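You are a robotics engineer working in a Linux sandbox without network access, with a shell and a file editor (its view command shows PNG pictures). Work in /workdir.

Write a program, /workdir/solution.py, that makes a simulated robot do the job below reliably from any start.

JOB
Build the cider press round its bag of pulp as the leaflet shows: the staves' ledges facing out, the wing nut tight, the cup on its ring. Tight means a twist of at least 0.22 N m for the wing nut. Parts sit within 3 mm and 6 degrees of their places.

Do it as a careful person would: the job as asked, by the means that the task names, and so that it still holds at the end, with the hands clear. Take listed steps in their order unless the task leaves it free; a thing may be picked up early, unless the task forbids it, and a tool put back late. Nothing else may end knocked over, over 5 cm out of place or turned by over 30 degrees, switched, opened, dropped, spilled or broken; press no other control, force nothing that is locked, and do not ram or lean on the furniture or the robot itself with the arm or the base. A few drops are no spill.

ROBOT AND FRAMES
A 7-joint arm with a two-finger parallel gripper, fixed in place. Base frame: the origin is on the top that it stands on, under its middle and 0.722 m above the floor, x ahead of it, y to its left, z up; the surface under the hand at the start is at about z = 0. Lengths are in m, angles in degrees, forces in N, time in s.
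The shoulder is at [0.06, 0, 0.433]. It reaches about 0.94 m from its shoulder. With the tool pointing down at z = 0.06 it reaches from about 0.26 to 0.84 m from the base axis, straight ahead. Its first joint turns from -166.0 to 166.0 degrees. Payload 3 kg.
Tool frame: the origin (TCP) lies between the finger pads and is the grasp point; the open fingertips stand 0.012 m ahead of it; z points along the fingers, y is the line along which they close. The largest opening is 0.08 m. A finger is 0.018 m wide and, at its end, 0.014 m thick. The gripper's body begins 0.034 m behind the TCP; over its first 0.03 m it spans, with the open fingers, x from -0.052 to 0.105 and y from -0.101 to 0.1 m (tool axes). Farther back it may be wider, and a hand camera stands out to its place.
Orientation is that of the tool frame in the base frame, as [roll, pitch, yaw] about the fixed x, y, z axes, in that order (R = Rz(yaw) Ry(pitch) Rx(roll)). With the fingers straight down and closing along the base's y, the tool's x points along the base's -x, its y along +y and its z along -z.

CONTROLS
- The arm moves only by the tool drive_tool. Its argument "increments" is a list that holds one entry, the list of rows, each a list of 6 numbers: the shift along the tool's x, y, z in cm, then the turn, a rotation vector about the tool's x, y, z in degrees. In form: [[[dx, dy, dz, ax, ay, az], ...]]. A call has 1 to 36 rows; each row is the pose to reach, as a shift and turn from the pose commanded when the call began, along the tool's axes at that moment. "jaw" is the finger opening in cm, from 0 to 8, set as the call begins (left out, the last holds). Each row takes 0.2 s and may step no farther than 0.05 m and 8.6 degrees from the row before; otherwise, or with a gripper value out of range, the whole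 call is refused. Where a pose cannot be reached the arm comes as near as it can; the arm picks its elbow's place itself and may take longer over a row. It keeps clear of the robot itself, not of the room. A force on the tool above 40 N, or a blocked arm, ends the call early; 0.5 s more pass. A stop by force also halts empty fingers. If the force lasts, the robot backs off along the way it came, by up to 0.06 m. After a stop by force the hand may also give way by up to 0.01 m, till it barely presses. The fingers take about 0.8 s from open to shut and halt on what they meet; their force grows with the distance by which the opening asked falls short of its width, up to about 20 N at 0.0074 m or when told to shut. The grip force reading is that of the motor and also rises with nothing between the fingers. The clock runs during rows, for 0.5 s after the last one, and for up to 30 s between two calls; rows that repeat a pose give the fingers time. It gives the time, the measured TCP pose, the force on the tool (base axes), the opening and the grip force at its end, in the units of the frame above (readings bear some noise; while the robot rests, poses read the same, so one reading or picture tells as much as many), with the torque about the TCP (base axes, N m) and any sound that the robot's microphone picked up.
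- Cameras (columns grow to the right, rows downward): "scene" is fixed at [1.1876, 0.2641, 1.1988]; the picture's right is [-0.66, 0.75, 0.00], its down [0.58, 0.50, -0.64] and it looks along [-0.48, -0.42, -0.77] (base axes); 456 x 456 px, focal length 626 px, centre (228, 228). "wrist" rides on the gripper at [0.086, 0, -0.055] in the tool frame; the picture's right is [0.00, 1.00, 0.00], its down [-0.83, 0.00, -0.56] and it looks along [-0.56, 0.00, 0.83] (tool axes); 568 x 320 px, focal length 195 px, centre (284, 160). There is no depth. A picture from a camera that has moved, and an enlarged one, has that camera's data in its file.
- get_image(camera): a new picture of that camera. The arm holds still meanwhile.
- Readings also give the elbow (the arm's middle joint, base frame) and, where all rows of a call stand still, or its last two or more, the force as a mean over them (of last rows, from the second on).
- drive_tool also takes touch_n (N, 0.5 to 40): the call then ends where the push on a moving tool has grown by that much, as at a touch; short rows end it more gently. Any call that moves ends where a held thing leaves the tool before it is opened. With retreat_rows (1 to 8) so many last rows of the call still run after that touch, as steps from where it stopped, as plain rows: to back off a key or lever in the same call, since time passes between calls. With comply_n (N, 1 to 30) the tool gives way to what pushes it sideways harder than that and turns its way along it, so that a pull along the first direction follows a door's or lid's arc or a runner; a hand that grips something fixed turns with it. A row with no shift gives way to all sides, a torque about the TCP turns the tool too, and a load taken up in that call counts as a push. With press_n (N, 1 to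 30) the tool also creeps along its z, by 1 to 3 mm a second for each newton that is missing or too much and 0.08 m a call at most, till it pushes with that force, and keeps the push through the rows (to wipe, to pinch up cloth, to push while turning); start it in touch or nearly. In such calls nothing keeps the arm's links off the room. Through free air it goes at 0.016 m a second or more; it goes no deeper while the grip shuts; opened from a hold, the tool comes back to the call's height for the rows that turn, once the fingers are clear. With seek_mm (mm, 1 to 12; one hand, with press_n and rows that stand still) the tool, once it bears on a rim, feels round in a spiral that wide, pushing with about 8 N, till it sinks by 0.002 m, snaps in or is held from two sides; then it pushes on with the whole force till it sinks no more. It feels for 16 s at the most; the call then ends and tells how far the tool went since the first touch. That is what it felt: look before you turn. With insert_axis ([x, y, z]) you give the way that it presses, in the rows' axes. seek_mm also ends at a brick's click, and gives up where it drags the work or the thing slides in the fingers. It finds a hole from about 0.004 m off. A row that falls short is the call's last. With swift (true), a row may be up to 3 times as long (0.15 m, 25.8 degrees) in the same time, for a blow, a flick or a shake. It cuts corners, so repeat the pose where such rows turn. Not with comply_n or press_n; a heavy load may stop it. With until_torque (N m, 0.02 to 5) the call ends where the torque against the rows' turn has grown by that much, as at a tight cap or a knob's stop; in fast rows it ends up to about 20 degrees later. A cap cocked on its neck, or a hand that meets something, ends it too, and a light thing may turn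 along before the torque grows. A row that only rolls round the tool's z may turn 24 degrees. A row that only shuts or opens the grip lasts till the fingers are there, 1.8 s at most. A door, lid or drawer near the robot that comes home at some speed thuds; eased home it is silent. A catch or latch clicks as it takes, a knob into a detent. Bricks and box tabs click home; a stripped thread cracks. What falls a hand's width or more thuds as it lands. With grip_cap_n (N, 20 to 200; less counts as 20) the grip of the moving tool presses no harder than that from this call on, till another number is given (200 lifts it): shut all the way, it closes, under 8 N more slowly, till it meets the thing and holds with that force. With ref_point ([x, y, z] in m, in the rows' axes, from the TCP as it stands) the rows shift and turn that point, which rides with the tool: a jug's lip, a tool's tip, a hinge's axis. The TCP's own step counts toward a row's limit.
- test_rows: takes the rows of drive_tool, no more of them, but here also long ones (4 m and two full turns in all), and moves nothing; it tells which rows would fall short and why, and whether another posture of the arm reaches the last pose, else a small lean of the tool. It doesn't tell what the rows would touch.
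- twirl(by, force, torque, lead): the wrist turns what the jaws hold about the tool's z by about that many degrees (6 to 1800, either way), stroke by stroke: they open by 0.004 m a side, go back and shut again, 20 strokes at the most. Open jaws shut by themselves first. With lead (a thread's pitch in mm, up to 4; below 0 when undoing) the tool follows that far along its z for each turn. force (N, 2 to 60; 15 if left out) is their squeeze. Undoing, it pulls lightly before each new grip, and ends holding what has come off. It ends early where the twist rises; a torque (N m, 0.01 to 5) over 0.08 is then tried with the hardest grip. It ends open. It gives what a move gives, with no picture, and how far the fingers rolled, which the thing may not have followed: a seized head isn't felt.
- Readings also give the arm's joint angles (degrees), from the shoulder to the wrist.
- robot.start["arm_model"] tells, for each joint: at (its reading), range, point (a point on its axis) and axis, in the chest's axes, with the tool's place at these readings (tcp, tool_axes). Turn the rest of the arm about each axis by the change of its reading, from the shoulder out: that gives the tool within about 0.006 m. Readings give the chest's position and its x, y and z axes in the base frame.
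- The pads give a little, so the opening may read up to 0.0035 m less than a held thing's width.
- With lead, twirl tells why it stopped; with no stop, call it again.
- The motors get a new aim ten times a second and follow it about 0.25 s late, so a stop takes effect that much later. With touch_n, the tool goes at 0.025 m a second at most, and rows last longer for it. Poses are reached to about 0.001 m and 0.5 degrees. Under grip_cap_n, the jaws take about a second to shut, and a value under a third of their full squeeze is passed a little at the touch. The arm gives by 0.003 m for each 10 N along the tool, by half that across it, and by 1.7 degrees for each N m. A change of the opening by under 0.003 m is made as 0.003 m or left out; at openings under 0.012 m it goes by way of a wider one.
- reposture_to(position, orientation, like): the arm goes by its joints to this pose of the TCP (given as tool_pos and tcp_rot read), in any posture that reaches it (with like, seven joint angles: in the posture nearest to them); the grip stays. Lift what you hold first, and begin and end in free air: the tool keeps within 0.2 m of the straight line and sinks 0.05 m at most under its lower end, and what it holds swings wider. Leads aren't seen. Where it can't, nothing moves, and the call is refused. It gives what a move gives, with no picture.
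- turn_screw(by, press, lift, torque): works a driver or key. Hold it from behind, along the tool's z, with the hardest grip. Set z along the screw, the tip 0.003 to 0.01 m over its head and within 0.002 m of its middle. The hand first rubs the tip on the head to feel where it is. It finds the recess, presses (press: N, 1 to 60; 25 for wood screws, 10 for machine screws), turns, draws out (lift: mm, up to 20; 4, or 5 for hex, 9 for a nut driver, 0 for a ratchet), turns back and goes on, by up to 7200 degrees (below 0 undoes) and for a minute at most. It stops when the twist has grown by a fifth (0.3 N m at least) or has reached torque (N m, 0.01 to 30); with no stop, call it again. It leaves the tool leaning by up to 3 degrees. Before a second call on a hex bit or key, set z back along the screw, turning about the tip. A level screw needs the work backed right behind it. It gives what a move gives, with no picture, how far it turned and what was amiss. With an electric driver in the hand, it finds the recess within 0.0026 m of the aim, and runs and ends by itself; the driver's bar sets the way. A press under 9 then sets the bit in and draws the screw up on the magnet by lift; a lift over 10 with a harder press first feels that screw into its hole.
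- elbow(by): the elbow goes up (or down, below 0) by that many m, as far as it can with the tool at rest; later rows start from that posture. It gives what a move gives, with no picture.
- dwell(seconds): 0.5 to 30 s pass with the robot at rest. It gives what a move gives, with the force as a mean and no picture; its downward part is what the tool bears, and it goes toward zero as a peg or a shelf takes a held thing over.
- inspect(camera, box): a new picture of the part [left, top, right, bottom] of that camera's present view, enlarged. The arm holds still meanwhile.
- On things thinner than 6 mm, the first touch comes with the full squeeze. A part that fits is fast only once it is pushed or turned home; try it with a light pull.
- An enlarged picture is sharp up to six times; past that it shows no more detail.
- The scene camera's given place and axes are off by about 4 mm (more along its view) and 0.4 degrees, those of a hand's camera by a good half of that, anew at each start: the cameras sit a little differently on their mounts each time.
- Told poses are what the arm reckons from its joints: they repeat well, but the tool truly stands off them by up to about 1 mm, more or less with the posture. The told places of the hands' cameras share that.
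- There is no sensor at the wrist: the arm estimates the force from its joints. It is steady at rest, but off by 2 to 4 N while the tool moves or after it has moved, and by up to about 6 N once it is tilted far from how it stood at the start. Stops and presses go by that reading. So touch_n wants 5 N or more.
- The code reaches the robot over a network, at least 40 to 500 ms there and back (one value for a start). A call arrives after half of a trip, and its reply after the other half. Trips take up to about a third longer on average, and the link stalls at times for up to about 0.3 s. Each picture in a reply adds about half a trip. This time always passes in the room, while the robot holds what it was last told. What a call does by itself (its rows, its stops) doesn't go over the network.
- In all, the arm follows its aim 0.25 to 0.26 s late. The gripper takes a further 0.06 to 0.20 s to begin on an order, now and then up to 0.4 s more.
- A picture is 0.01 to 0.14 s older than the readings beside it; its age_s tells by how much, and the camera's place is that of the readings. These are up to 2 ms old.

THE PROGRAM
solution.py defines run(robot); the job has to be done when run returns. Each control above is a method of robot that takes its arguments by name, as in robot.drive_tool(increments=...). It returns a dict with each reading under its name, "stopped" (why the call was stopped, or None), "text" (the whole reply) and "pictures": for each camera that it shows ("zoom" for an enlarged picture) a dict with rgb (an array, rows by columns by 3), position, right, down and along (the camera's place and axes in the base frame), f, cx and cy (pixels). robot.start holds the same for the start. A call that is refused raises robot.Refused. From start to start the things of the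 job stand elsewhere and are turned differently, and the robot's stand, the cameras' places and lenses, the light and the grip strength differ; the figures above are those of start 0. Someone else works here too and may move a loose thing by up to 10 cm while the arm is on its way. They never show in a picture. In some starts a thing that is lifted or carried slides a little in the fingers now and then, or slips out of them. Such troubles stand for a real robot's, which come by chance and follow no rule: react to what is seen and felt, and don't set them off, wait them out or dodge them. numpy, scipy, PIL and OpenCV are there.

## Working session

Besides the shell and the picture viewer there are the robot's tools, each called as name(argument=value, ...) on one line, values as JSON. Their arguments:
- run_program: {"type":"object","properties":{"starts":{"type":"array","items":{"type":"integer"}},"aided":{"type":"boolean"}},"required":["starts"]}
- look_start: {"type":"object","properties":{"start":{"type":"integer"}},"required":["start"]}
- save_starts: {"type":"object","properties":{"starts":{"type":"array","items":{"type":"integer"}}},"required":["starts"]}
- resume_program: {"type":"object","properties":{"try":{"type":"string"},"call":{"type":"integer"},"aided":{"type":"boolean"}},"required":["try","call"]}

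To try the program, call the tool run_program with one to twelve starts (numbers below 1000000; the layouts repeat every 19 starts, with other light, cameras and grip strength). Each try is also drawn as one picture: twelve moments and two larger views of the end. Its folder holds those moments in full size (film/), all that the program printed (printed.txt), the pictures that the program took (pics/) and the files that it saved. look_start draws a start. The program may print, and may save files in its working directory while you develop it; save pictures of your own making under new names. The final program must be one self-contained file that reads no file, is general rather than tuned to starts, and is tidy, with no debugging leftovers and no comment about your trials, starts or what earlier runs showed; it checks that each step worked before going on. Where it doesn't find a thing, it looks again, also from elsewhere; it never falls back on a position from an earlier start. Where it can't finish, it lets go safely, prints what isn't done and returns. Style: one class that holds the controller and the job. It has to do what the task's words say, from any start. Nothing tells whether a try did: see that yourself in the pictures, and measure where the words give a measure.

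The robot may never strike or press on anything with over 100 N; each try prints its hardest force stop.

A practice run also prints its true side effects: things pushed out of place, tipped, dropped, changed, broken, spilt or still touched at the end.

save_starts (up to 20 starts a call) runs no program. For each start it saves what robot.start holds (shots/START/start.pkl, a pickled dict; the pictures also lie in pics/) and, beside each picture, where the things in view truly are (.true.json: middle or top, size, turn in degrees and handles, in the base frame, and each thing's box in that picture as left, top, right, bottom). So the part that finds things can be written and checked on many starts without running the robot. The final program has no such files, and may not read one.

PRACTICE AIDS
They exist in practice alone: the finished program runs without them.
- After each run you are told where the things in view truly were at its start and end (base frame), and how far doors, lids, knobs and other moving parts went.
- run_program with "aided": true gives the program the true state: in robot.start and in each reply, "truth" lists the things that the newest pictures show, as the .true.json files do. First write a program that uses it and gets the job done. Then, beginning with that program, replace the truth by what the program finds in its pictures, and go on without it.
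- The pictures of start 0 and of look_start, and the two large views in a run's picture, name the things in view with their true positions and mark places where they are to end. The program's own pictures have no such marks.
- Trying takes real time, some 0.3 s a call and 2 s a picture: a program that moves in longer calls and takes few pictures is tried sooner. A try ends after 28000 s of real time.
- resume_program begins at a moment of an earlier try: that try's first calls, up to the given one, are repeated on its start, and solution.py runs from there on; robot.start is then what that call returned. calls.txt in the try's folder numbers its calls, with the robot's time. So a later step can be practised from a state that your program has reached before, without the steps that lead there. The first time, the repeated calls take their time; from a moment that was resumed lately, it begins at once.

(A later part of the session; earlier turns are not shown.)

```bash
cd /workdir; cat dev/p8_job.py
```

```text
    # ------------------------------------------------------------ finding and measuring

    def calibrate(self, things, spreads, views, reaches):
        """Fits the things together with the place of the camera on its mount."""
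        for reach in reaches:
            error = settle_poses(things, spreads, views, self.others(*things), reach * MM, leeway(3, 3, 0.3, 0.3), JITTER)
            self.mount = self.mount @ twisted(np.eye(4), error)
            for view in views:
                view.pose = view.told @ self.mount

    def find_mat(self):
        """Surveys the table, more widely if need be, till the mat is found; the pictures that show it."""
        for scatter, margin in ((0, 0.19), (0.04, 0.5), (0.04, 2)):
            views = self.survey(scatter, margin)
            guess = guess_mat(views)
            mats = [make_thing("mat", guess @ turn(Z, yaw)) for yaw in (0, 180)]
            for mat in mats:
                search_pose(mat, views, self.things, leeway(8, 0, 0, 1), self.random)
                for reach in (0.012, 0.007):
                    settle_poses([mat], [leeway(6, 0, 0, 1)], views, self.things, reach, view_spread=leeway(2, 2, 0.2, 0.2))
            mat = max(mats, key=lambda mat: edge_support(mat, views, self.things)[0])
            self.calibrate([mat], [leeway(4, 0, 0, 0.5)], views, (8, 5, 3))
            log("mat", len(views), mat.pose[:3, 3], bearing(mat.pose[:3, 0]), edge_support(mat, views, self.things), twist_between(np.eye(4), self.mount))
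            if edge_support(mat, views, self.things)[0] > LIKELY:
                self.mat, self.things = mat, [*self.things, mat]
                return views
            self.mount = np.eye(4)
        raise Impasse("the mat was not found")

    def views_round(self, points, bearings, margin=0.01, distance=0.38):
        """Pictures of the points from several sides."""
        centre, views = points.mean(0), []
        for side in bearings:
            eyes = [centre + distance * unit(heading(side + aside) * slope + Z)
                    for slope in (0.6, 0.4) for aside in (0, -25, 25)]
            if self.face(centre, eyes, [0, -0.3, -0.3, -0.3, -0.6, -0.6]):
                views.append(self.snap(points, margin))
        return views

    def table_cells(self):
        return lattice(self.mat.pose @ shift(0, 0.12), 0.66, 0.38, CELL)

    def missing(self):
        counts = {name: count - sum(t.name == name for t in self.things) for name, (count, _) in PARTS.items()}
        return {name: count for name, count in counts.items() if count}

    def take_stock(self):
        """Finds the mat, the stand and the parts, and calibrates the hand's camera on them."""
        self.move(shift(z=max(0, 0.38 - self.tool[2, 3])) @ self.aim)
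        views = self.find_mat()
        for attempt in range(3):
            if self.missing():
                views = self.survey(0.04) if attempt else views
                self.things += find_parts(self.missing(), views, self.table_cells(), self.things, self.mat, self.random)
        self.stand = next((t for t in self.things if t.name == "stand"), None)
        if not self.stand:
            raise Impasse("the stand was not found")
        near = self.views_round(carry(self.stand.pose, TRAY[:-1]), (0, 90, 180, 270))
        self.calibrate([self.mat, self.stand], [leeway(2, 0, 0, 0.2), leeway(3, 2, 1, 1)], views + near, (5, 3, 2, 1.5))
        self.footing, self.stand.lost = self.stand.pose, edge_support(self.stand, near, self.others(self.stand))[0] < LIKELY
        log("stand", show(self.stand.pose), edge_support(self.stand, near, self.others(self.stand)), twist_between(np.eye(4), self.mount))
        for thing in self.loose():
            grounded(refit(thing, views, self.things, leeway(1.5, 1, 1, 2), self.random), self.mat)
        for thing in self.loose():
            self.tell_ends(thing)
        self.things += [make_thing(name, NOWHERE) for name, count in self.missing().items() for _ in range(count)]

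    def tell_ends(self, thing):
        """Looks at a lying stave from its sides, to tell its tongue from its foot."""
        if thing.name == "stave" and thing.pose[2, 2] < 0.97:
            along = bearing(thing.pose[:3, 2])
            views = self.views_round(corners_of(thing), (along + 90, along - 90), distance=0.27)
            if views:
                self.confirm(thing, views, 1.0)

    def loose(self):
        return [t for t in self.others() if t.name in PARTS and t is not self.stand and not t.seat]

    def confirm(self, thing, views=None, bias=1.3, within=0.012):
        """Measures a loose part, by default from where the hand is, and notes if it is not there."""
        views = views or [self.snap(corners_of(thing), 0.02)]
        fit = examine(thing, views, self.others(thing), self.mat, self.random, bias)
        log("  confirm", thing.name, show(fit.pose), "moved", gap(thing.pose, fit.pose), "support", fit.support, fit.evidence)
        log_view("confirm", views[-1], [fit], self.others(thing))
        last, evidence = edge_support(fit, views[-1:], self.others(thing))
        moved = np.linalg.norm(middle_of(fit) - middle_of(thing))
        thing.lost = fit.support < LIKELY or last < 0.25 and evidence > 20 or moved > within
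        thing.pose = thing.pose if thing.lost else fit.pose

    def look_round(self, views, skipped):
        """Checks that the loose parts near the camera, in wide pictures, are where they were."""
        for thing in self.loose():
            near = [v for v in views if gap(v.pose, thing.pose)[0] < 1.3 * MM * v.f and in_frame(v, corners_of(thing)).all()]
            if near and thing is not skipped and not thing.lost:
                fit = refit(make_thing(thing.name, thing.pose), near, self.others(thing), leeway(1.5, 0.3, 0.3, 2), self.random)
                log("    round", thing.name, thing.pose[:3, 3], gap(thing.pose, fit.pose), fit.support, fit.evidence)
                thing.lost = fit.evidence > 20 and fit.support < 0.15
                thing.pose = grounded(fit, self.mat).pose if fit.evidence > 20 and fit.support > SURE else thing.pose

    def put(self, thing, at):
        """Notes where a thing is; what sits on the stand goes with it."""
        for rider in self.things:
            if rider.seat and thing is self.stand:
                rider.pose = at @ inverse(thing.pose) @ rider.pose
        thing.pose = at

    def occupant(self, seat):
        return next((t for t in self.things if t.seat is seat), None)

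    def note_seat(self, part):
        """Notes in which seat, if in any, the part now sits as it should."""
        part.seat = None
        for seat in LEAFLET + BESIDE_RING * (not self.tight):
            if seat.name == part.name and not part.lost and not self.occupant(seat):
                errors = [misfit(seat, self.stand.pose @ place, part.pose) for place in (seat.pose, seat.ways[0][-1])]
                part.seat = seat if np.less(errors, (0.0025, 5)).all(1).any() else part.seat

    def astray(self, part, distance, degrees):
        return np.greater(misfit(part.seat, self.stand.pose @ part.seat.pose, part.pose), (distance, degrees)).any()

    def sightings(self, name, last):
        """Ever wider looks for a lost thing: pictures, cells, the height up to which it may lie, and likely poses."""
        for span, first in () if last is None else ((130, 45), (200, 0)):
            centre, guesses = pose(carry(last, SHAPES[name].centre) * (X + Y)), [last]
            points = carry(centre, lathe((span, 20), sides=8) * MM)
            if gap(centre, self.stand.pose)[0] < 0.2:
                points = np.r_[points, carry(self.stand.pose, TRAY)]
                guesses = [last, *[self.stand.pose @ seat.pose for seat in LEAFLET if seat.name == name and not self.occupant(seat)]]
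            guesses = [at @ turn(Z, a) for at in guesses for a in range(0, 180, 20 if name == "wing nut" else 180)]
            views = self.views_round(points, range(first, 360, 90), SHAPES[name].radius / 2, 0.42)
            yield views, lattice(centre, *[1.4 * span * MM] * 2, CELL), 0.245, guesses
        for _ in range(2):
            yield self.survey(0.04), self.table_cells(), 0.1, []

    def find_again(self, thing):
        """Looks for a lost thing round where it was, and then over the whole table; doubtful finds get a close look.

        Each time that it has to be looked for again without having been in the fingers, a find is trusted less.
        """
        thing.seat, best = None, []
        for views, cells, height, guesses in self.sightings(thing.name, thing.last if thing.pose is NOWHERE else thing.pose):
            self.look_round(views, thing)
            known = [t for t in self.others(thing) if not t.lost and not (t.seat and thing is self.stand)]
            fits = find_lost(thing.name, guesses, views, cells, height, known, self.mat, self.random)
            log("  search", thing.name, len(views), [(show(t.pose), t.support) for t in fits])
            log_views("search", views, fits, known)
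            for fit in list(fits):
                if not best_apart(fits, 1, CERTAIN):
                    views = self.views_round(corners_of(fit), range(20, 360, 90), 0.025, 0.3)
                    cells = lattice(pose(middle_of(fit) * (X + Y)), *[fit.shape.radius + 0.04] * 2, CELL)
                    fits = [t for t in fits if t is not fit]
                    fits += find_lost(fit.name, [fit.pose], views, cells, middle_of(fit)[2] + 0.07, known, self.mat, self.random)
                    log("  close look", thing.name, len(views), [(show(t.pose), t.support) for t in fits])
                    log_views("close", views, best_apart(fits, 1, 0), known)
            best = best_apart(best + fits, 1, (LIKELY + SURE) / 2)
            if best_apart(best, 1, SURE + thing.doubt):
                break
        if not best:
            raise Impasse(f"a {thing.name} is not to be found")
        self.put(thing, best[0].pose)
        thing.lost, thing.doubt = False, thing.doubt + 0.1
        self.footing = thing.pose if thing is self.stand else self.footing
        self.tell_ends(thing)
        self.note_seat(thing)

    def measure_stand(self, across=1.0):
        """Fits the stand, with all that is on it, to a picture from the arm's present posture.

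        One picture tells little of its tilt and height: they are kept from when it was seen from all sides.
        From low down the camera sees the board edge-on, which tells nothing.
        """
        if (self.tool @ CAMERA)[2, 3] < 0.08:
            return
        view = self.snap(carry(self.stand.pose, TRAY) if self.tool[2, 3] > 0.15 else corners_of(self.stand))
        tray = shift(z=0.07)
        slid = twist_between(self.footing @ tray, self.stand.pose @ tray) * (1, 1, 0, 0, 0, 1)
        guess, others = twisted(self.footing @ tray, slid) @ inverse(tray), [t for t in self.things if t is not self.stand]
        fit = refit(make_thing("stand", guess), [view], others, leeway(across, 0.5, 0.05, across / 3), self.random)
        if fit.evidence < 25:
            return
        if fit.support < SURE:
            turned = [refit(make_thing("stand", guess @ turn(Z, yaw)), [view], others, leeway(4, 0.7, 0.2, 1.5), self.random)
                      for yaw in (0, -4, 4, -8, 8)]
            log("  stand wide", fit.support, [t.support for t in turned])
            fit = max([fit, *turned], key=lambda t: t.support + 0.08 * (t is fit))
        log("  stand moved", 1000 * twist_between(self.stand.pose, fit.pose), "support", fit.support, fit.evidence)
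        log_view("stand", view, [fit], self.others(self.stand))
        if fit.support < POSSIBLE:
            self.stand.lost = True
            raise Mishap("the stand was not where it had been")
        self.put(self.stand, fit.pose)

    def measure_held(self):
        """Measures how the part lies in the fingers; it must not have slid since this was last known.

        One picture tells depth poorly, so the hold that the part was taken in stands till it is clearly beaten.
        """
        part, before = self.held, self.hold
        part.pose = self.tool @ before
        view, fits = self.snap(corners_of(part)), []
        sag = unit(-view.tool[2, :3] * (X + Z) + 0.01 * Z) * MM
        slips = [pose(distance * sag) for distance in (9, 17, 25, 33)] + [turn(Y, a) for a in (-15, 15, -30, 30)]
        trials = [(self.known_hold, 0.25, 0.3, 0.11), (before, 1.5, 2.5, 0.05), (before, 4, 6, 0), (before, 9, 13, 0)]
        for hold, slide, swivel, credit in trials + [(slip @ before, 4, 6, -0.04) for slip in slips]:
            spread = leeway_in_hand(view.tool, (view.tool @ hold)[:3, 3], slide, swivel)
            fits.append(refit(make_thing(part.name, view.tool @ hold), [view], self.others(), spread, self.random))
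            fits[-1].credit = credit
            if len(fits) > 1 and max(t.support for t in fits) > CERTAIN:
                break
        fit = max(fits, key=lambda t: t.support + t.credit)
        log("  held", part.name, "change", 1000 * twist_between(inverse(self.hold), inverse(fit.pose) @ view.tool), "support", [t.support for t in fits], fit.evidence, self.width)
        log_view("held", view, [fit], self.others())
        part.pose, self.hold = fit.pose, inverse(view.tool) @ fit.pose
        self.known_hold = self.known_hold if fit is fits[0] else self.hold
        if np.greater(gap(inverse(before), inverse(self.hold)), (0.003, 4)).any():
            raise Mishap(f"the {part.name} slid in the fingers")

    # ------------------------------------------------------------ taking and putting

    def feel(self, target, stride=0.001, force=6):
        """Moves gently toward the target till something is touched; how far short of it the tool stopped."""
        self.move(target, stride=stride, touch_n=force)
        log("  feel", self.stopped, "short", 1000 * (self.tool[:3, 3] - target[:3, 3]), "force", self.force)
        return gap(self.tool, target)[0]

    def approach(self, thing, tool, opening, joints):
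        """Brings the hand close to a pose at a loose part; that pose, as the part is then seen to lie."""
        planned = thing.pose
        self.jaws(opening)
        self.travel(joints)
        self.look_round([self.snap()], thing)
        views = []
        for back, within in ((0.04, 0.012), (0.02, 0.004)):
            views.append(self.snap(corners_of(thing), 0.02))
            self.confirm(thing, views, within=within)
            if any(t.lost for t in self.things) or gap(planned, thing.pose)[1] > 20:
                raise Mishap("a part was not where it had been")
            target = thing.pose @ inverse(planned) @ tool
            if self.hand_room(target, opening, self.clutter(thing), 70) < 0.5 * MM:
                raise Mishap(f"the hand has too little room at a {thing.name}")
            self.above = target @ shift(z=-gap(self.above, target)[0])
            self.move(*[self.above] * (back > 0.03), target @ shift(z=-back), stride=0.015)
        return target
< truncated lines 245-386 >
...ut twice the twist that is asked.

        A grip off the hub's middle jolts the stack, so each grip is set by the side pushes felt in those before.
        The last strokes are short and quick, so that the parts under the nut have no time to creep.
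        """
        grip = next(grip for grip in grips_for(nut.name) if grip.final)
        off = inverse(nut.pose @ grip.pose) @ self.aim
        if np.linalg.norm(off[:2, 3]) > 0.01 or angle(off[:3, 2], Z) > 5:
            self.hover([nut.pose @ grip.pose @ turn(Z, a) for a in range(0, 360, 30)], self.clutter(nut))
        driven, stalls, wary, aside = False, 0, 0, np.zeros(3)
        for _ in range(70):
            self.move(*self.rolls(STROKE[0] - self.joints[6]), swing=8)
            self.above, expected = self.aim, inverse(self.stand.pose) @ nut.pose
            self.measure_placed(nut, [make_thing(nut.name, nut.pose @ turn(Z, a)) for a in range(0, 180, 15)], 1.7, 6)
            self.check_seat(nut)
            seen = inverse(self.stand.pose) @ nut.pose
            low, lag = seen[2, 3] < NUT_LOW, (bearing(seen[:3, 0]) - bearing(expected[:3, 0])) % 180
            stalls = stalls + 1 if driven and 6 < lag < 160 else 0
            log("    lag", (lag + 20) % 180 - 20, low, stalls, wary)
            if stalls > (0 if low else 1):
                self.tight = True
                return
            tool = min((nut.pose @ turn(Z, a) @ grip.pose for a in (0, 180)), key=lambda t: gap(t, self.aim)[1])
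            tool = tool @ pose(aside.clip(-1.5, 1.5) * MM)
            self.jaws(0.04)
            self.move(tool @ shift(z=-0.03), tool @ shift(z=-0.008), stride=0.008)
            if self.feel(tool, 0.003, 8) > 0.003:
                raise Mishap("the fingers met something on their way to the wing nut")
            aside += 0.15 * Y * self.jaws(0).clip(-3, 3)
            tool, driven = self.tool, abs(self.width - grip.width) < 0.004
            if driven and (low or stalls or wary):
                self.move(self.aim @ turn(Z, 36), swing=20)
                log("    nudged", self.torque, self.width)
            elif driven:
                self.wind()
            driven, wary = driven and not self.stopped, 3 if self.stopped else max(wary - 1, 0)
            nut.pose = self.tool @ inverse(tool) @ nut.pose
            aside += 0.08 * X * self.jaws(0.04).clip(-4, 4)
            log("    aside", aside)
            self.move(self.aim @ shift(z=-0.03), stride=0.008)
        raise Impasse("the wing nut does not come tight")

    def measure_placed(self, part, guesses, across=1.5, yaw=2):
        """Measures a part that was put on the press. The ring round the cup tells best where the stand is under that."""
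        self.measure_stand()
        view = self.snap(corners_of(part))
        slid = [make_thing(part.name, guesses[0].pose @ shift(x * MM)) for x in (-9, -6, -3, 3, 6, 9) if part.name == "block"]
        fits = [refit(t, [view], self.others(part), leeway(across, 1, 0.7, yaw), self.random) for t in guesses + slid]
        fit = max(fits, key=lambda t: t.support * (1 if t is not fits[0] else 1.1 if slid else 1.5))
        log_view("seat", view, [fit], self.others(part))
        part.pose, part.lost = fit.pose, fit.support < 0.3 and fit.evidence > 10
        if part.name == "cup" and not part.lost:
            place = self.stand.pose @ LEAFLET[-1].pose
            ring = make_thing("ring", place @ shift(z=(inverse(place) @ part.pose)[2, 3]))
            refit(ring, [view], self.others(self.stand), leeway(2.5, 0, 0, 0), self.random)
            log("  ring", 1000 * (ring.pose - place)[:3, 3], ring.support, ring.evidence)
            if ring.support > SURE and ring.evidence > 15:
                self.put(self.stand, pose((ring.pose - place)[:3, 3]) @ self.stand.pose)
        log("  in seat", show(inverse(self.stand.pose) @ fit.pose), [t.support for t in fits], fit.evidence)

    def check_seat(self, part):
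        self.note_seat(part)
        if not part.seat:
            part.lost = True
            raise Mishap(f"a {part.name} does not sit as it should")

    def level_shift(self, part, start, end):
        """The shift along the stand's board that takes the part's middle from one pose to another."""
        axes = self.stand.pose[:3, :2]
        return axes @ axes.T @ (carry(end, part.shape.centre) - carry(start, part.shape.centre))

    def adjust(self, part, place, tool, drop, most=0.012):
        """Grips a part again as the hand left it at that pose, and slides it to its place, till it is seen to be there."""
        for attempt in range(3):
            error = np.linalg.norm(self.level_shift(part, part.pose, self.stand.pose @ place))
            if part.lost or not (1.3 + 0.25 * attempt) * MM < error < most or angle(part.pose[:3, 2], self.stand.pose[:3, 2]) > 4:
                return
            tool = pose(self.level_shift(part, tool @ self.hold, part.pose)) @ tool
            self.move(tool @ shift(z=-0.03))
            if self.feel(tool, 0.003, 8) > 0.003:
                self.move(self.above)
                return
            self.jaws(0)
            centred = pose(tool[:3, 1] * (inverse(tool) @ self.tool)[1, 3]) @ part.pose
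            self.held, self.hold = part, inverse(self.tool) @ centred
            for _ in range(2):
                step = self.level_shift(part, self.tool @ self.hold, self.stand.pose @ place)
                if np.linalg.norm(step) > 0.5 * MM and not self.stopped:
                    self.feel(pose(step) @ self.aim, max(0.001, np.linalg.norm(step) / 11), 8)
            tool = self.aim
            self.release(drop)
            self.measure_placed(part, [make_thing(part.name, part.pose)])

    def deliver(self, goal, seat):
        """Puts the held part in its seat or, if that is not the goal or can't be done now, on a free spot."""
        part = self.held
        drop = self.plan_drop(goal, seat)
        if not drop and self.shunned:
            raise Impasse(f"there is nowhere to put the {part.name} down")
        if not drop:
            self.lay_down()
            return
        log("  drop", "seat" if drop.goal.seat else "stage", "caution", self.caution, "room", drop.room, drop.joints[1].round())
        self.travel(drop.joints[-1])
        self.measure_held()
        if not drop.goal.seat:
            self.set_down(drop)
            return
        way = [inverse(self.stand.pose) @ at for at in drop.way]
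        self.measure_stand(1.5)
        self.move(self.over(way[0]))
        self.start_nut(way[1:]) if seat.name == "wing nut" else self.insert(way[1:])
        tool = self.aim
        self.release(drop)
        self.measure_placed(part, [*likenesses(make_thing(part.name, part.pose)), make_thing(part.name, self.stand.pose @ way[-1])])
        if part.name in ("hoop", "half plate", "block", "cup"):
            self.adjust(part, way[-1], tool, drop)
        self.check_seat(part)

    def check_blocks(self, blocks):
        for block in blocks:
            self.measure_placed(block, [make_thing("block", at) for at in (block.pose, self.stand.pose @ block.seat.pose)])
            self.check_seat(block)

    def squeeze(self, blocks):
        """Pushes the two blocks together to their places, with a finger on the outer side of each."""
        clutter, opening, self.caution = self.clutter(*blocks), 0.076, 0.6
        tools = [self.stand.pose @ shift(z=0.196) @ turn(Z, yaw) @ turn(Y, lean) for yaw in (0, 180) for lean in range(140, 221, 10)]
        self.jaws(opening)
        place = inverse(self.stand.pose) @ self.hover([t for t in tools if self.hand_room(t, opening, clutter, 70) > 0.003], clutter)
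        self.check_blocks(blocks)
        for back in (0.035, 0.018):
            self.measure_stand()
            self.move(self.stand.pose @ place @ shift(z=-back), stride=0.008)
        if self.feel(self.stand.pose @ place, 0.002, 8) > 0.003:
            raise Mishap("the fingers met something on their way to the blocks")
        self.jaws(0.0565)
        log("  squeezed", self.width, self.force, self.reply["grip_force"])
        self.jaws(opening)
        self.move(self.aim @ shift(z=-0.03), self.above, stride=0.012)
        self.check_blocks(blocks)
        if any(self.astray(block, 0.0025, 5) for block in blocks):
            raise Mishap("the blocks did not close up")

    # ------------------------------------------------------------ the job

    def draw_back(self):
        """Takes the hand back into free air."""
        if self.held:
            self.jaws(0)
        if self.above is not None and gap(self.aim, self.above)[0] > 0.002:
            self.move(self.above, stride=0.01, touch_n=15)

    def recover(self):
        """Draws the hand back and finds again whatever was lost from sight or from the fingers."""
        self.draw_back()
        for thing in self.others() * 2:
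            if thing.lost:
                self.find_again(thing)

    def candidates(self, name, last):
        """The loose parts of that name: the one last moved, then those farthest from the robot."""
        return sorted((t for t in self.loose() if t.name == name),
                      key=lambda t: (not (last and t is last.thing), -np.linalg.norm(t.pose[:2, 3])))

    def fill(self, seat):
        """Brings a part to that seat, in as many moves and attempts as it takes."""
        move, self.shunned, setbacks = None, [], 0
        for _ in range(24):
            try:
                self.recover()
                if not self.held and not self.occupant(seat):
                    move, setbacks = self.plan(self.candidates(seat.name, move), seat, move), 0
                    log_move(self, move, seat)
                    move.do(move)
                if self.held:
                    self.deliver(move.goal if setbacks < 4 else None, seat)
                if self.occupant(seat) and seat.name == "wing nut" and not self.tight:
                    self.tighten(self.occupant(seat))
                if self.occupant(seat):
                    return
            except (Mishap, ValueError, self.robot.Refused) as mishap:
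                print(f"Setback: {mishap}.")
                log_trace(mishap)
                setbacks += 1
                if move and move.goal and not self.held and not move.thing.lost:
                    self.shunned.append(move.thing.pose @ move.grip.pose)
            except Impasse:
                if not self.shunned:
                    raise
                self.shunned = []
        raise Impasse(f"no {seat.name} could be brought to its place")

    def close_up(self, seats):
        """The blocks are set down wide, to leave room for a finger between them; this brings them to their places."""
        for _ in range(4):
            for seat in seats:
                self.fill(seat)
            try:
                return self.squeeze([self.occupant(seat) for seat in seats])
            except (Mishap, Impasse, self.robot.Refused) as mishap:
                print(f"Setback: {mishap}.")

    def stand_by(self, cup):
        """Stands the cup beside its ring, so that its step is short: parts under a tight nut may creep meanwhile."""
        slides = [self.plan_slide(self.stand.pose @ spot.pose, self.clutter(cup)) for spot in BESIDE_RING]
        costs = [slide.cost + slide.grip.cost if slide else np.inf for slide in slides]
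        try:
            if any(slides):
                self.fill(BESIDE_RING[np.argmin(costs)])
        except Impasse as reason:
            print(f"Setback: {reason}.")

    def slide_home(self, cup):
        """Slides the cup onto its ring, if it stands beside it."""
        slide, cup.seat = cup.seat and self.plan_slide(cup.pose, self.clutter(cup)), None
        try:
            if slide:
                log("== %.0f" % self.reply["time"], "slide", show(slide.grip.pose), slide.opening, slide.joints[-1].round())
                tool = self.approach(cup, cup.pose @ slide.grip.pose, slide.opening, slide.joints[-1])
                self.grip, self.hold = slide.grip, inverse(slide.grip.pose)
                self.measure_stand()
                self.adjust(cup, LEAFLET[-1].pose, tool, slide, 0.07)
                self.check_seat(cup)
        except (Mishap, self.robot.Refused) as mishap:
            print(f"Setback: {mishap}.")

    def inspect_press(self):
        """Measures the stand and all parts on it from four sides, and notes those that do not sit as they should."""
        views = self.views_round(carry(self.stand.pose, np.r_[TRAY, [(0.145, 0, 0.02)]]), range(0, 360, 90), distance=0.3)
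        stand = refit(make_thing("stand", self.stand.pose), views, self.others(self.stand), leeway(1.5, 1, 0.2, 0.5), self.random)
        self.put(self.stand, stand.pose)
        for part in [t for t in self.things if t.seat]:
            refit(part, views, self.others(part), leeway(2.2, 1, 0.7, 3), self.random)
            log("  final", part.name, show(inverse(self.stand.pose) @ part.pose), misfit(part.seat, self.stand.pose @ part.seat.pose, part.pose), part.support, part.evidence)
            if part.evidence > 40 and (part.support < 0.15 or self.astray(part, 0.003, 6)):
                part.seat, part.lost = None, True
        log_views("final", views, [t for t in self.things if t.seat], self.things)

    def build(self):
        self.take_stock()
        cup = next(t for t in self.things if t.name == "cup")
        for seat in LEAFLET:
            if seat.name == "disc":
                self.close_up([other for other in LEAFLET if other.name == "block"])
            elif seat.name == "wing nut":
                self.stand_by(cup)
            elif seat.name == "cup":
                self.slide_home(cup)
            self.fill(seat)
            log_state(self)
        self.inspect_press()
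        self.fill(LEAFLET[-1])

    def let_go(self):
        """Sets down what is still in the fingers, on a free spot or else right under them, and draws back."""
        for attempt in range(4):
            try:
                self.draw_back()
                if self.held and attempt < 2:
                    self.deliver(None, next(seat for seat in LEAFLET if seat.name == self.held.name))
                elif self.held:
                    self.lay_down()
                return
            except Exception as reason:
                print(f"Setback: {reason}.")
                log_trace(reason)

    def work(self):
        """Does the job, ends with the hand empty and clear, and tells what is not done."""
        try:
            self.build()
        except Exception as reason:
            print(f"Stopped: {reason}.")
            log_trace(reason)
        self.let_go()
        missing = [f"{seat.name} not in its place" for seat in LEAFLET if not self.occupant(seat)]
        missing += ["wing nut not tight"] * (not self.tight)
        print("Not done: " + ", ".join(missing) + "." if missing else "The press is built and its wing nut is tight.")
        log_state(self)
        log_truth(self)


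def run(robot):
    CiderPress(robot).work()
```

```bash
cd /workdir; sed -n 243,390p dev/p8_job.py
```

```text
            self.move(*[self.above] * (back > 0.03), target @ shift(z=-back), stride=0.015)
        return target

    def take(self, move):
        """Grips a part and lifts it."""
        thing, planned = move.thing, move.thing.pose
        tool = self.approach(thing, planned @ move.grip.pose, move.pick.opening, move.pick.joints[0])
        thing.lost = True
        if self.feel(tool, 0.002, 8) > 0.003:
            thing.lost, self.shunned = bool(self.stopped), [*self.shunned, tool]
            raise Mishap(f"the fingers met something on their way to a {thing.name}")
        self.jaws(0)
        log("  gripped", self.width, move.grip.width, self.reply["grip_force"], self.force)
        if abs(self.width - move.grip.width + MM) > min(0.0035, 0.5 * move.grip.width):
            self.jaws(move.pick.opening)
            raise Mishap(f"the fingers did not close on a {thing.name} as they should")
        self.held, self.grip, self.hold = thing, move.grip, inverse(self.tool) @ thing.pose
        self.hold = self.known_hold = shift(y=-carry(self.hold, move.grip.contact)[1]) @ self.hold
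        lift = [thing.pose @ inverse(planned) @ at @ inverse(self.hold) for at in move.pick.way[-2::-1]]
        thing.lost, thing.doubt, self.above = False, 0.0, lift[-1]
        self.move(*lift, stride=0.015)
        self.measure_held()

    def drag(self, move):
        """Drags a part over the ground with the fingertips pressed on its top."""
        thing = move.thing
        start = self.approach(thing, move.tools[0], move.opening, move.joints[0])
        thing.lost, self.shunned = True, [*self.shunned, start]
        if self.feel(shift(z=-0.005) @ start) > 0.012 or not self.stopped:
            raise Mishap(f"the fingers did not come down on a {thing.name} as they should")
        tools = [self.aim @ inverse(move.tools[0]) @ tool for tool in move.tools]
        self.move(*tools[1:], stride=0.002, swing=2, press_n=8)
        log("  dragged", self.stopped, self.force)
        self.above, thing.pose = self.aim @ shift(z=-0.08), self.aim @ inverse(tools[0]) @ thing.pose
        self.move(shift(z=0.006) @ self.aim, self.above, stride=0.015)
        self.confirm(thing)

    def rake(self, move):
        """Lets the hoop down behind a part that lies too far out and draws that in, or first sets the hoop down more handily."""
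        self.take(move.fetch)
        if not move.fetch.goal.ways:
            self.deliver(move.fetch.goal, None)
            return
        self.travel(move.fetch.drop.joints[-1])
        self.measure_held()
        start, above, behind, end = (at @ inverse(self.hold) for at in move.fetch.drop.way)
        self.move(start, above, stride=0.015)
        move.thing.lost = True
        if self.feel(behind, 0.003, 8) < 0.006:
            move.thing.pose = move.end
            self.feel(pose((self.aim - behind)[:3, 3]) @ end, 0.004, 8)
        self.above = shift(z=0.1) @ self.aim
        self.move(self.above, stride=0.015)

    def release(self, drop):
        """Lets go of the part and draws the hand back."""
        part, self.held = self.held, None
        part.pose, self.above = self.tool @ self.hold, self.aim @ shift(z=-drop.back)
        self.jaws(drop.opening)
        self.move(self.aim @ shift(z=-0.03), stride=0.006)
        self.move(self.above)

    def set_down(self, drop):
        """Stands the held part on a free spot."""
        part, way = self.held, drop.way
        self.move(*[at @ inverse(self.hold) for at in [*way[:-1], shift(z=0.02) @ way[-1]][:len(way)]], stride=0.015)
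        self.feel(shift(z=0.004) @ way[-1] @ inverse(self.hold), 0.004, 8)
        self.feel(shift(z=-0.004) @ way[-1] @ inverse(self.hold), force=5)
        self.release(drop)
        self.confirm(part)

    def lay_down(self):
        """Sets the held part down right under the fingers, where no better spot can be reached."""
        self.held.lost = True
        self.feel(shift(z=-self.aim[2, 3]) @ self.aim, 0.005)
        self.release(Record(back=0.08, opening=self.width + 0.012))

    def over(self, place):
        """The tool's pose that has the held part at a pose in the stand's frame."""
        return self.stand.pose @ place @ inverse(self.hold)

    def line_up(self, place):
        """Brings the held part to a pose in the stand's frame, by what the camera sees of both."""
        for attempt in range(5):
            self.move(pose(RUN_UP) @ self.over(place), stride=0.012)
            self.move(self.over(place), stride=0.003, rest=1)
            self.measure_held()
            self.measure_stand()
            error = twist_between(self.stand.pose @ place, self.held.pose)
            log("  line up", 1000 * error[:3], np.degrees(error[3:]))
            if np.linalg.norm(error[:2]) < (0.5 + 0.1 * attempt) * MM and np.linalg.norm(error[3:]) < np.radians(1):
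                return

    def insert(self, way):
        """Takes the held part down the way, given in the stand's frame, till it is felt to be home.

        Where it bears on a rim it is lifted and tried a little aside, mostly along the camera's line of sight.
        The hoop is hardly pressed down: it would tip the staves and slip past their ledges.
        """
        sink = 0.001 if self.held.name == "hoop" else 0.004
        for ahead, aside in PECKS:
            sight = bearing((inverse(self.stand.pose) @ self.aim)[:3, :3] @ (self.hold[:3, 3] - CAMERA[:3, 3]))
            self.line_up(pose((ahead * heading(sight) + aside * heading(sight + 90)) * MM) @ way[0])
            for place in way[1:-1]:
                self.feel(self.over(place), 0.003, 8)
            home = self.over(way[-1])
            below = pose((self.aim - home)[:3, 3] * (X + Y) * (len(way) < 3) - sink * Z) @ home
            self.feel(below, force=8)
            if 0.003 < (self.tool - home)[2, 3] < 0.55 * (way[-2] - way[-1])[2, 3]:
                self.feel(below, force=10)
            log("  seated?", 1000 * (self.tool[:3, 3] - home[:3, 3]), ahead, aside)
            if gap(self.tool, home)[0] < 0.003 + 0.001 * np.hypot(ahead, aside) / 2 or self.tool[2, 3] < home[2, 3]:
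                return
            self.move(*map(self.over, way[-2::-1]), stride=0.005)
        raise Mishap(f"the {self.held.name} would not go home")

    def rolls(self, degrees, lead=0.0):
        """Poses that roll the tool about its own axis, and advance it by the lead for each turn."""
        return [self.aim @ shift(z=lead * a / 360) @ turn(Z, a) for a in np.linspace(0, degrees, 4)[1:]]

    def start_nut(self, way):
        """Sets the nut on the spindle with the wrist wound back, and turns it into the thread."""
        self.move(*self.rolls(STROKE[0] - 90 - self.joints[6]), swing=8)
        self.above, yaw = self.aim, bearing((inverse(self.stand.pose) @ self.aim @ self.hold)[:3, 0])
        self.insert([pose(place[:3, 3]) @ turn(Z, yaw) for place in way])
        self.wind()

    def wind(self):
        """Turns the gripped nut on to the end of the wrist's stroke, unless the twist rises."""
        self.move(*self.rolls(STROKE[1] - self.joints[6], PITCH), swing=5.2, until_torque=0.6)
        log("    wound", bool(self.stopped), self.force, self.torque, self.joints[6], self.width)

    def hover(self, tools, clutter):
        """Takes the hand into the free air behind the handiest of those poses, and returns that one."""
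        options = [(self.strain(rows).max() + 8 * (1 + tool[2, 2]), rows[0], tool) for tool in tools
                   for rows in [self.reach(clutter, tool @ shift(z=-0.06), tool)] if rows is not None]
        if not options:
            raise Impasse("the top of the press is out of reach")
        _, joints, tool = min(options, key=lambda option: option[0] + np.abs(option[1] - self.joints).max() / 300)
        self.travel(joints)
        return tool

    def tighten(self, nut):
        """Turns the nut down till the fingers slide round its hub, which takes about twice the twist that is asked.

        A grip off the hub's middle jolts the stack, so each grip is set by the side pushes felt in those before.
        The last strokes are short and quick, so that the parts under the nut have no time to creep.
        """
```

```bash
cd /workdir; cat dev/p6_control.py
```

```text
# ---------------------------------------------------------------- the controller and the job

RUN_UP = np.array([1.5, 1.5, 5]) * MM
PECKS = [(0, 0), (0, 0), (1.2, 0), (-1.2, 0), (0, 1), (0, -1), (2.4, 0), (-2.4, 0), (1.2, 1), (-1.2, -1), (1.2, -1), (-1.2, 1)]
PITCH, STROKE, NUT_LOW = 1.6 * MM, (-80, 100), 207.5 * MM
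Mishap, Impasse = InterruptedError, LookupError


class CiderPress:
    """Drives the robot through the leaflet's steps."""

    def __init__(self, robot):
        self.robot = robot
        self.random = np.random.default_rng(0)
        self.limits = np.array(robot.start["arm_model"]["range"]).T
        self.mount = np.eye(4)
        self.things = [make_thing("pedestal", np.eye(4))]
        self.focal = robot.start["pictures"]["wrist"]["f"]
        self.caution, self.shunned, self.tight = 1.0, [], False
        self.mat = self.stand = self.footing = None
        self.held = self.hold = self.known_hold = self.grip = None
        self.note(robot.start)
        self.aim = self.above = self.tool

    # ------------------------------------------------------------ moving

    def note(self, reply):
        self.tool = pose(reply["tool_pos"], Rotation.from_euler("xyz", reply["tcp_rot"], degrees=True).as_matrix())
        self.joints = np.array(reply["joint angles"])
        self.force, self.torque = np.array(reply["ft_force"]), np.array(reply["ft_torque"])
        self.width = reply["width"]
        self.stopped = reply["stopped"]
        self.reply = reply
        log_stop(self)
        if self.held and self.width < max(self.grip.width - 0.005, 0.3 * self.grip.width):
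            part, self.held, self.aim = self.held, None, self.tool
            part.pose, part.last, part.lost = NOWHERE, self.tool @ self.hold, True
            raise Mishap(f"the {part.name} slipped out of the fingers")

    def rows(self, poses):
        twists = [twist_between(np.eye(4), inverse(self.aim) @ p) for p in poses]
        return [[np.r_[100 * t[:3], np.degrees(t[3:])].round(4).tolist() for t in twists]]

    def move(self, *targets, stride=0.025, swing=7.0, rest=0, **options):
        """Moves the tool in straight lines. Only a move that feels its way (options) may be stopped."""
        poses = [self.aim]
        for target in targets:
            start = poses[-1]
            distance, degrees = gap(start, target)
            count = int(max(distance / stride, degrees / swing)) + 1
            poses += [twisted(start, twist_between(start, target) * (k + 1) / count) for k in range(count)]
        poses = poses[1:] + poses[-1:] * rest
        while poses:
            part, poses = poses[:36], poses[36:]
            self.note(self.robot.drive_tool(increments=self.rows(part), **options))
            distance, degrees = gap(self.tool, part[-1])
            if self.stopped or distance > 0.008 or degrees > 4:
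                self.aim = self.tool
                if options:
                    return
                self.shunned.append(poses[-1] if poses else part[-1])
                raise Mishap(f"the hand did not get where it was to go: {self.stopped}")
            self.aim = part[-1]

    def jaws(self, opening):
        """Sets the fingers' opening; by how much that changed the force, along the tool's axes."""
        force = self.force
        self.move(self.aim, jaw=round(100 * min(opening, 0.08), 3))
        return (self.force - force) @ self.tool[:3, :3]

    def travel(self, joints):
        """Takes the arm to that posture through free air, by a new route whenever it ends a stage in another posture."""
        clutter, target = self.clutter(), link_poses(joints)[7]
        for _ in range(8):
            route = self.route(self.joints, joints, clutter)
            if route is None:
                break
            if all(map(self.swing_to, route)) or np.less(gap(self.aim, target), (0.002, 1)).all():
                return
        self.shunned.append(target)
        raise Mishap("no free way for the arm")

    def swing_to(self, joints, splits=2):
        """Goes to the posture by the joints, in stages where the tool's path would bulge or sag; whether it ended so."""
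        line = np.linspace(self.joints, joints, 9)
        places, stage = link_poses(line)[:, 7, :3, 3], max(line[[4, 3, 5]], key=lambda posture: min(abs(posture[1]), 8))
        bulge = np.linalg.norm(places - np.linspace(places[0], places[-1], 9), axis=1).max()
        if bulge > 0.14 or places[:, 2].min() < places[[0, -1], 2].min() - 0.03:
            return self.swing_to(stage, splits) and self.swing_to(joints, splits)
        target = link_poses(joints)[7]
        angles, self.above = Rotation.from_matrix(target[:3, :3]).as_euler("xyz", degrees=True), None
        try:
            self.note(self.robot.reposture_to(position=target[:3, 3].tolist(), orientation=angles.tolist(), like=joints.tolist()))
        except self.robot.Refused:
            log("refused", self.joints, joints, splits)
            if splits:
                return self.swing_to(stage, splits - 1) and self.swing_to(joints, splits - 1)
            self.move(*link_poses(line)[1:, 7], stride=0.015, swing=5)
        log_swing(self, joints)
        arrived = not self.stopped and gap(self.tool, target)[0] < 0.01
        self.aim = self.above = target if arrived else self.tool
        if not arrived:
            self.shunned.append(target)
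            raise Mishap(f"the arm was stopped on its way: {self.stopped}")
        return np.abs(self.joints - joints).max() < 8

    # ------------------------------------------------------------ room for the arm and the hand

    def others(self, *skipped):
        return [t for t in self.things if t is not self.held and not any(t is s for s in skipped)]

    def clutter(self, *skipped):
        return make_clutter(self.others(*skipped))

    def floor(self, points):
        """Height up to which the room under the points counts as taken."""
        return ground(self.mat, points, 0.004) if self.mat else np.full(points.shape[:-1], 0.29)

    def room(self, centres, sizes, clutter):
        """The least free space round a set of balls (..., ball, 3)."""
        above = centres[..., 2] - self.floor(centres)
        return (np.minimum(clutter.tree.query(centres, distance_upper_bound=0.15)[0], above) - sizes).min(-1)

    def arm_room(self, joints, clutter):
        """Free space round the arm's links, and between the hand and the arm."""
        frames = link_poses(joints)
        balls = arm_balls(frames)
        hand = np.einsum("nij,kj->nki", frames[:, 7, :3, :3], HAND_BALLS[:, :3]) + frames[:, None, 7, :3, 3]
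        outer, sizes = np.concatenate([balls[:, 10:], hand], 1), np.r_[BALL_SIZE[10:], HAND_BALLS[:, 3]]
        column = np.clip(outer[..., 2:], 0.1, SHOULDER[2]) * Z + SHOULDER * (X + Y)
        girth = np.interp(outer[..., 2], (0.12, 0.2), (0.078, 0.06))
        to_column = (np.linalg.norm(outer - column, axis=2) - girth - sizes).min(1)
        to_arm = np.linalg.norm(outer[:, :, None] - balls[:, None, :4], axis=3) - BALL_SIZE[:4] - sizes[:, None]
        to_wrist = np.linalg.norm(hand[:, :, None] - balls[:, None, 7:11], axis=3) - BALL_SIZE[7:11] - HAND_BALLS[:, 3:]
        to_itself = np.minimum(to_column, to_arm.min((1, 2))) - 0.014 * self.caution
        return np.minimum.reduce([self.room(balls, BALL_SIZE, clutter), to_itself, to_wrist.min((1, 2)) + 0.02])

    def air(self, tools, clutter):
        """Free space round the hand, and what it carries, at tool poses on its way."""
        balls = HAND_BALLS
        if self.held:
            points = carry(self.hold, self.held.shape.marks)
            balls = np.r_[balls, np.c_[points, np.full(len(points), 0.006)]]
        centres = np.einsum("nij,kj->nki", tools[:, :3, :3], balls[:, :3]) + tools[:, None, :3, 3]
        return self.room(centres, balls[:, 3], clutter)

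    def hand_room(self, tool, opening, clutter, sweep=0):
        """Free space round the hand's true shape, up to 0.02 m. The fingertips may go near the ground."""
        hand = hand_shape(round(opening / MM), sweep)
        corners = carry(tool, hand.corners)
        height = corners[:, 2] - self.floor(corners)
        least = min(0.02, np.where(hand.corners[:, 2] > 0, 8 * (height - 0.7 * MM), height).min())
        return least if least < 0 else clearance(hand, tool, clutter, least)

    def strain(self, joints):
        """How awkward postures are: near the joints' ends, stretched, with the elbow aside or right over the shoulder."""
        spare = np.minimum(joints - self.limits[0], self.limits[1] - joints)
        return (np.sum(np.maximum(1 - spare / 25, 0) ** 2, -1) + np.maximum(1 - joints[..., 3] / 55, 0) ** 2 * 3
                + (np.maximum(joints[..., 3] - 152, 0) / 8) ** 2 + (joints[..., 2] / 110) ** 2 + (joints[..., 4] / 200) ** 2
                + np.maximum(1 - np.abs(joints[..., 1]) / 6, 0))

    def postures(self, *tools):
        """The rows of postures that take the tool through those poses, the easiest first."""
        joints = np.stack([solve_arm(tool, ROLLS).reshape(-1, 7) for tool in tools], 1)
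        valid = ((joints > self.limits[0] + 4) & (joints < self.limits[1] - 4)).all((1, 2)) & (joints[..., 3] > 36).all(1)
        joints = joints[valid & (np.abs(np.diff(joints, axis=1)) < 50).all((1, 2))]
        return joints[np.argsort(self.strain(joints).max(1))]

    def freedom(self, joints, clutter):
        """Free space round the arm, the hand and its load in each posture."""
        return np.minimum(self.air(link_poses(joints)[:, 7], clutter), self.arm_room(joints, clutter) + 0.012)

    def free_stretch(self, start, end, ends, clutter):
        """How far a line of postures keeps its height and its distance, or at least gains them near the route's ends."""
        joints = np.linspace(start, end, int(np.abs(end - start).max() / 2) + 3)
        places = link_poses(joints)[:, 7, :3, 3]
        gone = np.linalg.norm(places[:, None] - ends.places, axis=2)
        needed = np.minimum(ends.margin, (ends.freedom - 0.003 + 0.1 * gone).min(1))
        lowest = np.minimum(0.18, (ends.places[:, 2] - 0.01 + 0.3 * gone).min(1))
        blocked = np.flatnonzero((self.freedom(joints, clutter) < needed) | (places[:, 2] < lowest))
        return joints[max(blocked[0] - 3, 0)] if len(blocked) else end

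    def raised(self, joints, height, scatter=0.0):
        """The posture most like that one with the tool higher up and nearer to a handy reach; the tool leans if it must."""
        tool = link_poses(joints)[7]
        out = (tool[:3, 3] - SHOULDER) * (X + Y)
        step = np.clip(0.45 - np.linalg.norm(out), -height, height) * unit(out) / 2 + self.random.normal(height * Z, scatter)
        options = self.postures(pose(step) @ tool)[:, 0]
        costs = np.abs(options - joints).max(1) + 10 * self.strain(options)
        if costs.min(initial=np.inf) < 75:
            return options[costs.argmin()]
        rates = link_poses(joints + np.eye(7)[:4])[:, 7, :3, 3] - tool[:3, 3]
        return np.clip(joints + np.r_[np.linalg.lstsq(rates.T, step, 0.1)[0], 0, 0, 0], *(self.limits + DETOUR_MARGINS))

    def route(self, start, end, clutter):
        """The postures by which to go to the end: by way of raised ones, or else as two trees of them find."""
        both = np.array([start, end])
        ends = Record(places=link_poses(both)[:, 7, :3, 3], freedom=self.freedom(both, clutter))
        trees = [[start]], [[end]]

        def grow(tree, aim):
            path = min(tree, key=lambda path: np.linalg.norm((path[-1] - aim) * JOINT_WEIGHTS))
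            tree.append([*path, self.free_stretch(path[-1], aim, ends, clutter)])
            return tree[-1][-1]

        for attempt in range(400):
            side, ends.margin = attempt % 2, np.interp(attempt, (40, 250), (0.022, 0.011))
            if attempt < 7 or attempt % 6 < 2:
                aim = self.raised(both[side], 0.07 * (1 + (attempt - 1) // 2 % 3), 0.06 * (attempt > 6)) if attempt else start
            else:
                near = trees[side][self.random.integers(len(trees[side]))][-1]
                toward = (both[1 - side] - near) * self.random.random((16, 7)) + self.random.normal(0, 30, (16, 7))
                aims = np.clip(near + toward * self.random.uniform(0.2, 1), *(self.limits + DETOUR_MARGINS))
                aim = aims[np.argmax(np.minimum(self.freedom(aims, clutter), 0.07))]
            aim = grow(trees[side], aim)
            if grow(trees[1 - side], aim) is aim:
                path, route = [*trees[0][-1], *trees[1][-1][-2::-1]], []
                while len(path) > 1:
                    path = path[next((k for k in range(len(path) - 1, 1, -1)
                                      if self.free_stretch(path[0], path[k], ends, clutter) is path[k]), 1):]
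                    route.append(path[0])
                return route
        return None

    # ------------------------------------------------------------ looking

    def snap(self, points=None, margin=0.01):
        """A picture by the hand's camera, enlarged to the points, or to all above the fingers."""
        box_ = np.array([93, 0, 475, 215])
        if points is not None:
            camera = Record(pose=self.tool @ CAMERA @ self.mount, f=self.focal, centre=WRIST_SIZE / 2)
            pixels = project(camera, points)
            pad = margin * camera.f / np.linalg.norm(points - camera.pose[:3, 3], axis=1).min()
            low, high = np.clip([pixels.min(0) - pad, pixels.max(0) + pad], 0, WRIST_SIZE)
            half = WRIST_SIZE * np.clip(((high - low) / WRIST_SIZE).max(), 1 / 6, 1) / 2
            middle = np.clip((low + high) / 2, half, WRIST_SIZE - half)
            box_ = np.r_[middle - half, middle + half]
        picture = self.robot.inspect(camera="wrist", box=np.round(box_).astype(int).tolist())["pictures"]["zoom"]
        view = make_view(picture, self.mount)
        self.aim = self.tool = view.tool = view.told @ inverse(CAMERA)
        view.blockers = [Record(shape=finger_shape(round(self.width / MM)), pose=view.tool)]
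        return view

    def face(self, point, eyes, merit=None):
        """Takes the camera to the best of the eyes that it can reach, looking at the point."""
        clutter, options = self.clutter(), []
        for k, eye in enumerate(eyes):
            along = unit(point - eye)
            side = unit(np.cross(along, [0.6, 0.8, 0.01]))
            frame = pose(eye, np.c_[side, np.cross(along, side), along])
            tools = np.array([frame @ turn(Z, roll) @ inverse(SIGHT) for roll in range(0, 360, 30)])
            for tool in tools[self.air(tools, clutter) > 0.02]:
                joints = self.postures(tool)[:12, 0]
                if len(joints):
                    cost = self.strain(joints) + np.abs(joints - self.joints).max(1) / 70
                    options.append((cost.min() - (0 if merit is None else merit[k]), joints[cost.argmin()]))
        for _, joints in sorted(options, key=lambda option: option[0])[:40]:
            if self.arm_room(joints[None], clutter)[0] > 0.02 and self.route(self.joints, joints, clutter):
                try:
                    self.travel(joints)
                    return True
                except Mishap as mishap:
                    print(f"Setback: {mishap}.")
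        return False

    def survey_spots(self, margin):
        """Points of the table to look at: those within the margin of the mat, as found or as the scene camera shows it."""
        spots = np.array([(x, y, 0) for x in np.arange(-0.3, 0.95, 0.2) for y in np.arange(-0.9, 0.95, 0.2)])
        spots = spots[(outreach(spots) > 0.13) & (outreach(spots) < 0.9)]
        cells = lattice(shift(0.35), 0.85, 1.2, 0.01)
        green = ground(self.mat, cells) if self.mat else greenness([make_view(self.robot.start["pictures"]["scene"])], cells)
        green = cv2.morphologyEx(np.uint8((green > 0) & (outreach(cells) < 1.05)), cv2.MORPH_OPEN, np.ones((5, 5)))
        return spots[cKDTree(cells[green > 0]).query(spots)[0] < margin] if green.sum() > 1000 else spots

    def survey(self, scatter=0.0, margin=0.19):
        """Pictures of the whole table from above."""
        views, spots = [], [spot + self.random.normal(0, scatter, 3) * (X + Y) for spot in self.survey_spots(margin)]
        while spots:
            here = (self.tool @ CAMERA)[:3, 3]
            spot = spots.pop(int(np.argmin([np.linalg.norm((s - here)[:2]) + 0.3 * np.radians(bearing(s - SHOULDER))
                                            for s in spots])))
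            outward = unit((spot - SHOULDER) * (X + Y))
            aside = np.array([0, -0.1, 0.1, -0.2, 0.2, 0.3])
            if self.face(spot, [spot + 0.45 * Z + a * outward for a in aside], -6 * np.abs(aside)):
                views.append(self.snap())
        return views
```

```bash
cd /workdir; for s in 157 158 159 160 161 162 163 164 165 166 167 168; do d=runs/053_start$s; f=$(ls $d/pics | grep json | sed -n 10p); python3 - <<EOF
import json,glob
fs=sorted(glob.glob("$d/pics/*.json"))
js=[json.load(open(f)) for f in fs[:60]]
ag=[j.get('age_s') for j in js if j.get('age_s') is not None]
print($s, len(fs), 'age', (min(ag),max(ag)) if ag else list(js[5].keys()), open("$d/log.txt").read().split('\nstand')[1][:200].split('\n')[0][-110:])
EOF
done; head -12 runs/053_start160/calls.txt | cut -c1-200; cat dev/t_cal.py
```

```text
157 310 age (0.082, 0.113)  [0.8] []
158 319 age (0.014, 0.046)  [0.74] []
159 309 age (0.014, 0.047)  [0.74] []
160 526 age (0.02, 0.115)  [0.8] []
161 306 age (0.015, 0.083)  [0.71] []
162 372 age (0.012, 0.045)  [0.75] []
163 339 age (0.022, 0.055)  [0.81] []
164 344 age (0.016, 0.062)  [0.8] []
165 291 age (0.018, 0.102)  [0.79] []
166 339 age (0.103, 0.136)  [0.74] []
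167 338 age (0.103, 0.136)  [0.81] []
168 318 age (0.021, 0.053)  [0.79] []
1 1.2 s drive_tool
2 3.8 s reposture_to
3 5.5 s reposture_to
4 5.7 s inspect
5 8.0 s reposture_to
6 8.1 s inspect
7 10.6 s reposture_to
8 10.7 s inspect
9 13.2 s reposture_to
10 13.3 s inspect
11 15.6 s reposture_to
12 15.7 s inspect
"""t_cal.py run... : first calibration again from the run's pictures; caches the state before the second calibration"""
import sys; sys.path.insert(0,'/workdir/dev')
from t_run1 import *
def allviews(R,extra):
    V=[]; n=None
    for f in sorted(glob.glob(R+'/pics/*_zoom.json'),key=lambda f:int(os.path.basename(f).split('_')[0])):
        d=json.load(open(f))
        if V and n is None and abs(d['f']-V[0].f)>1: n=len(V)
        if n and len(V)>=n+extra: break
        d['rgb']=cv2.imread(f[:-4]+'png')[...,::-1]; v=make_view(d,np.eye(4)); v.tool=v.told@inverse(CAMERA); v.blockers=[Record(shape=finger_shape(80),pose=v.tool)]; V.append(v)
    return V[:n],V[n:]
def prepared(r):
    R=glob.glob('/workdir/runs/%s*'%r)[0]; V,N=allviews(R,4); job=getjob('050_start145',1); job.things=job.things[:1]; job.mat=None; job.mount=np.eye(4); job.survey=lambda *a:V; c='/tmp/cal_%s.pk'%r
    if not os.path.exists(c):
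        job.find_mat(); st=find_parts({'stand':1},V,job.table_cells(),job.things,job.mat,job.random)[0]
        d=pickle.load(open(R+'/state01.pk','rb')); pickle.dump((job.mount,job.mat.pose,st.pose,[t[:2] for t in d['things'] if t[0] in PARTS and t[0]!='stand' and not t[2]]),open(c,'wb'))
    job.mount,m,s,rest=pickle.load(open(c,'rb')); job.mat,job.stand=make_thing('mat',m),make_thing('stand',s); job.things=[job.things[0],job.mat,job.stand,*[make_thing(*t) for t in rest]]
    for v in V+N: v.pose=v.told@job.mount; v.mask=None
    return job,V,N
def rep(tag,job,V,N):
    t=twist_between(np.eye(4),job.mount)
    print(tag.ljust(14),'stand %.2f mat %.2f'%(edge_support(job.stand,N,job.others(job.stand))[0],edge_support(job.mat,V,job.others(job.mat))[0]),(t*1000).round(1),show(job.stand.pose))
if __name__=='__main__':
  for r in sys.argv[1:]:
    job,V,N=prepared(r); rep(r,job,V,N); S=[leeway(2, 0, 0, 0.2), leeway(3, 2, 1, 1)]
    for k in range(3): job.calibrate([job.mat,job.stand],S,V+N,(5,3,2,1.5)); rep('again',job,V,N)
    job,V,N=prepared(r); job.calibrate([job.mat,job.stand],S,V+N,(8,8,5,5,3,2,1.5)); rep('wide',job,V,N)
    job,V,N=prepared(r); job.calibrate([job.stand],S[1:],N,(8,5,3)); rep('near',job,V,N); job.calibrate([job.mat,job.stand],S,V+N,(5,3,2,1.5)); rep('near,all',job,V,N)
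```

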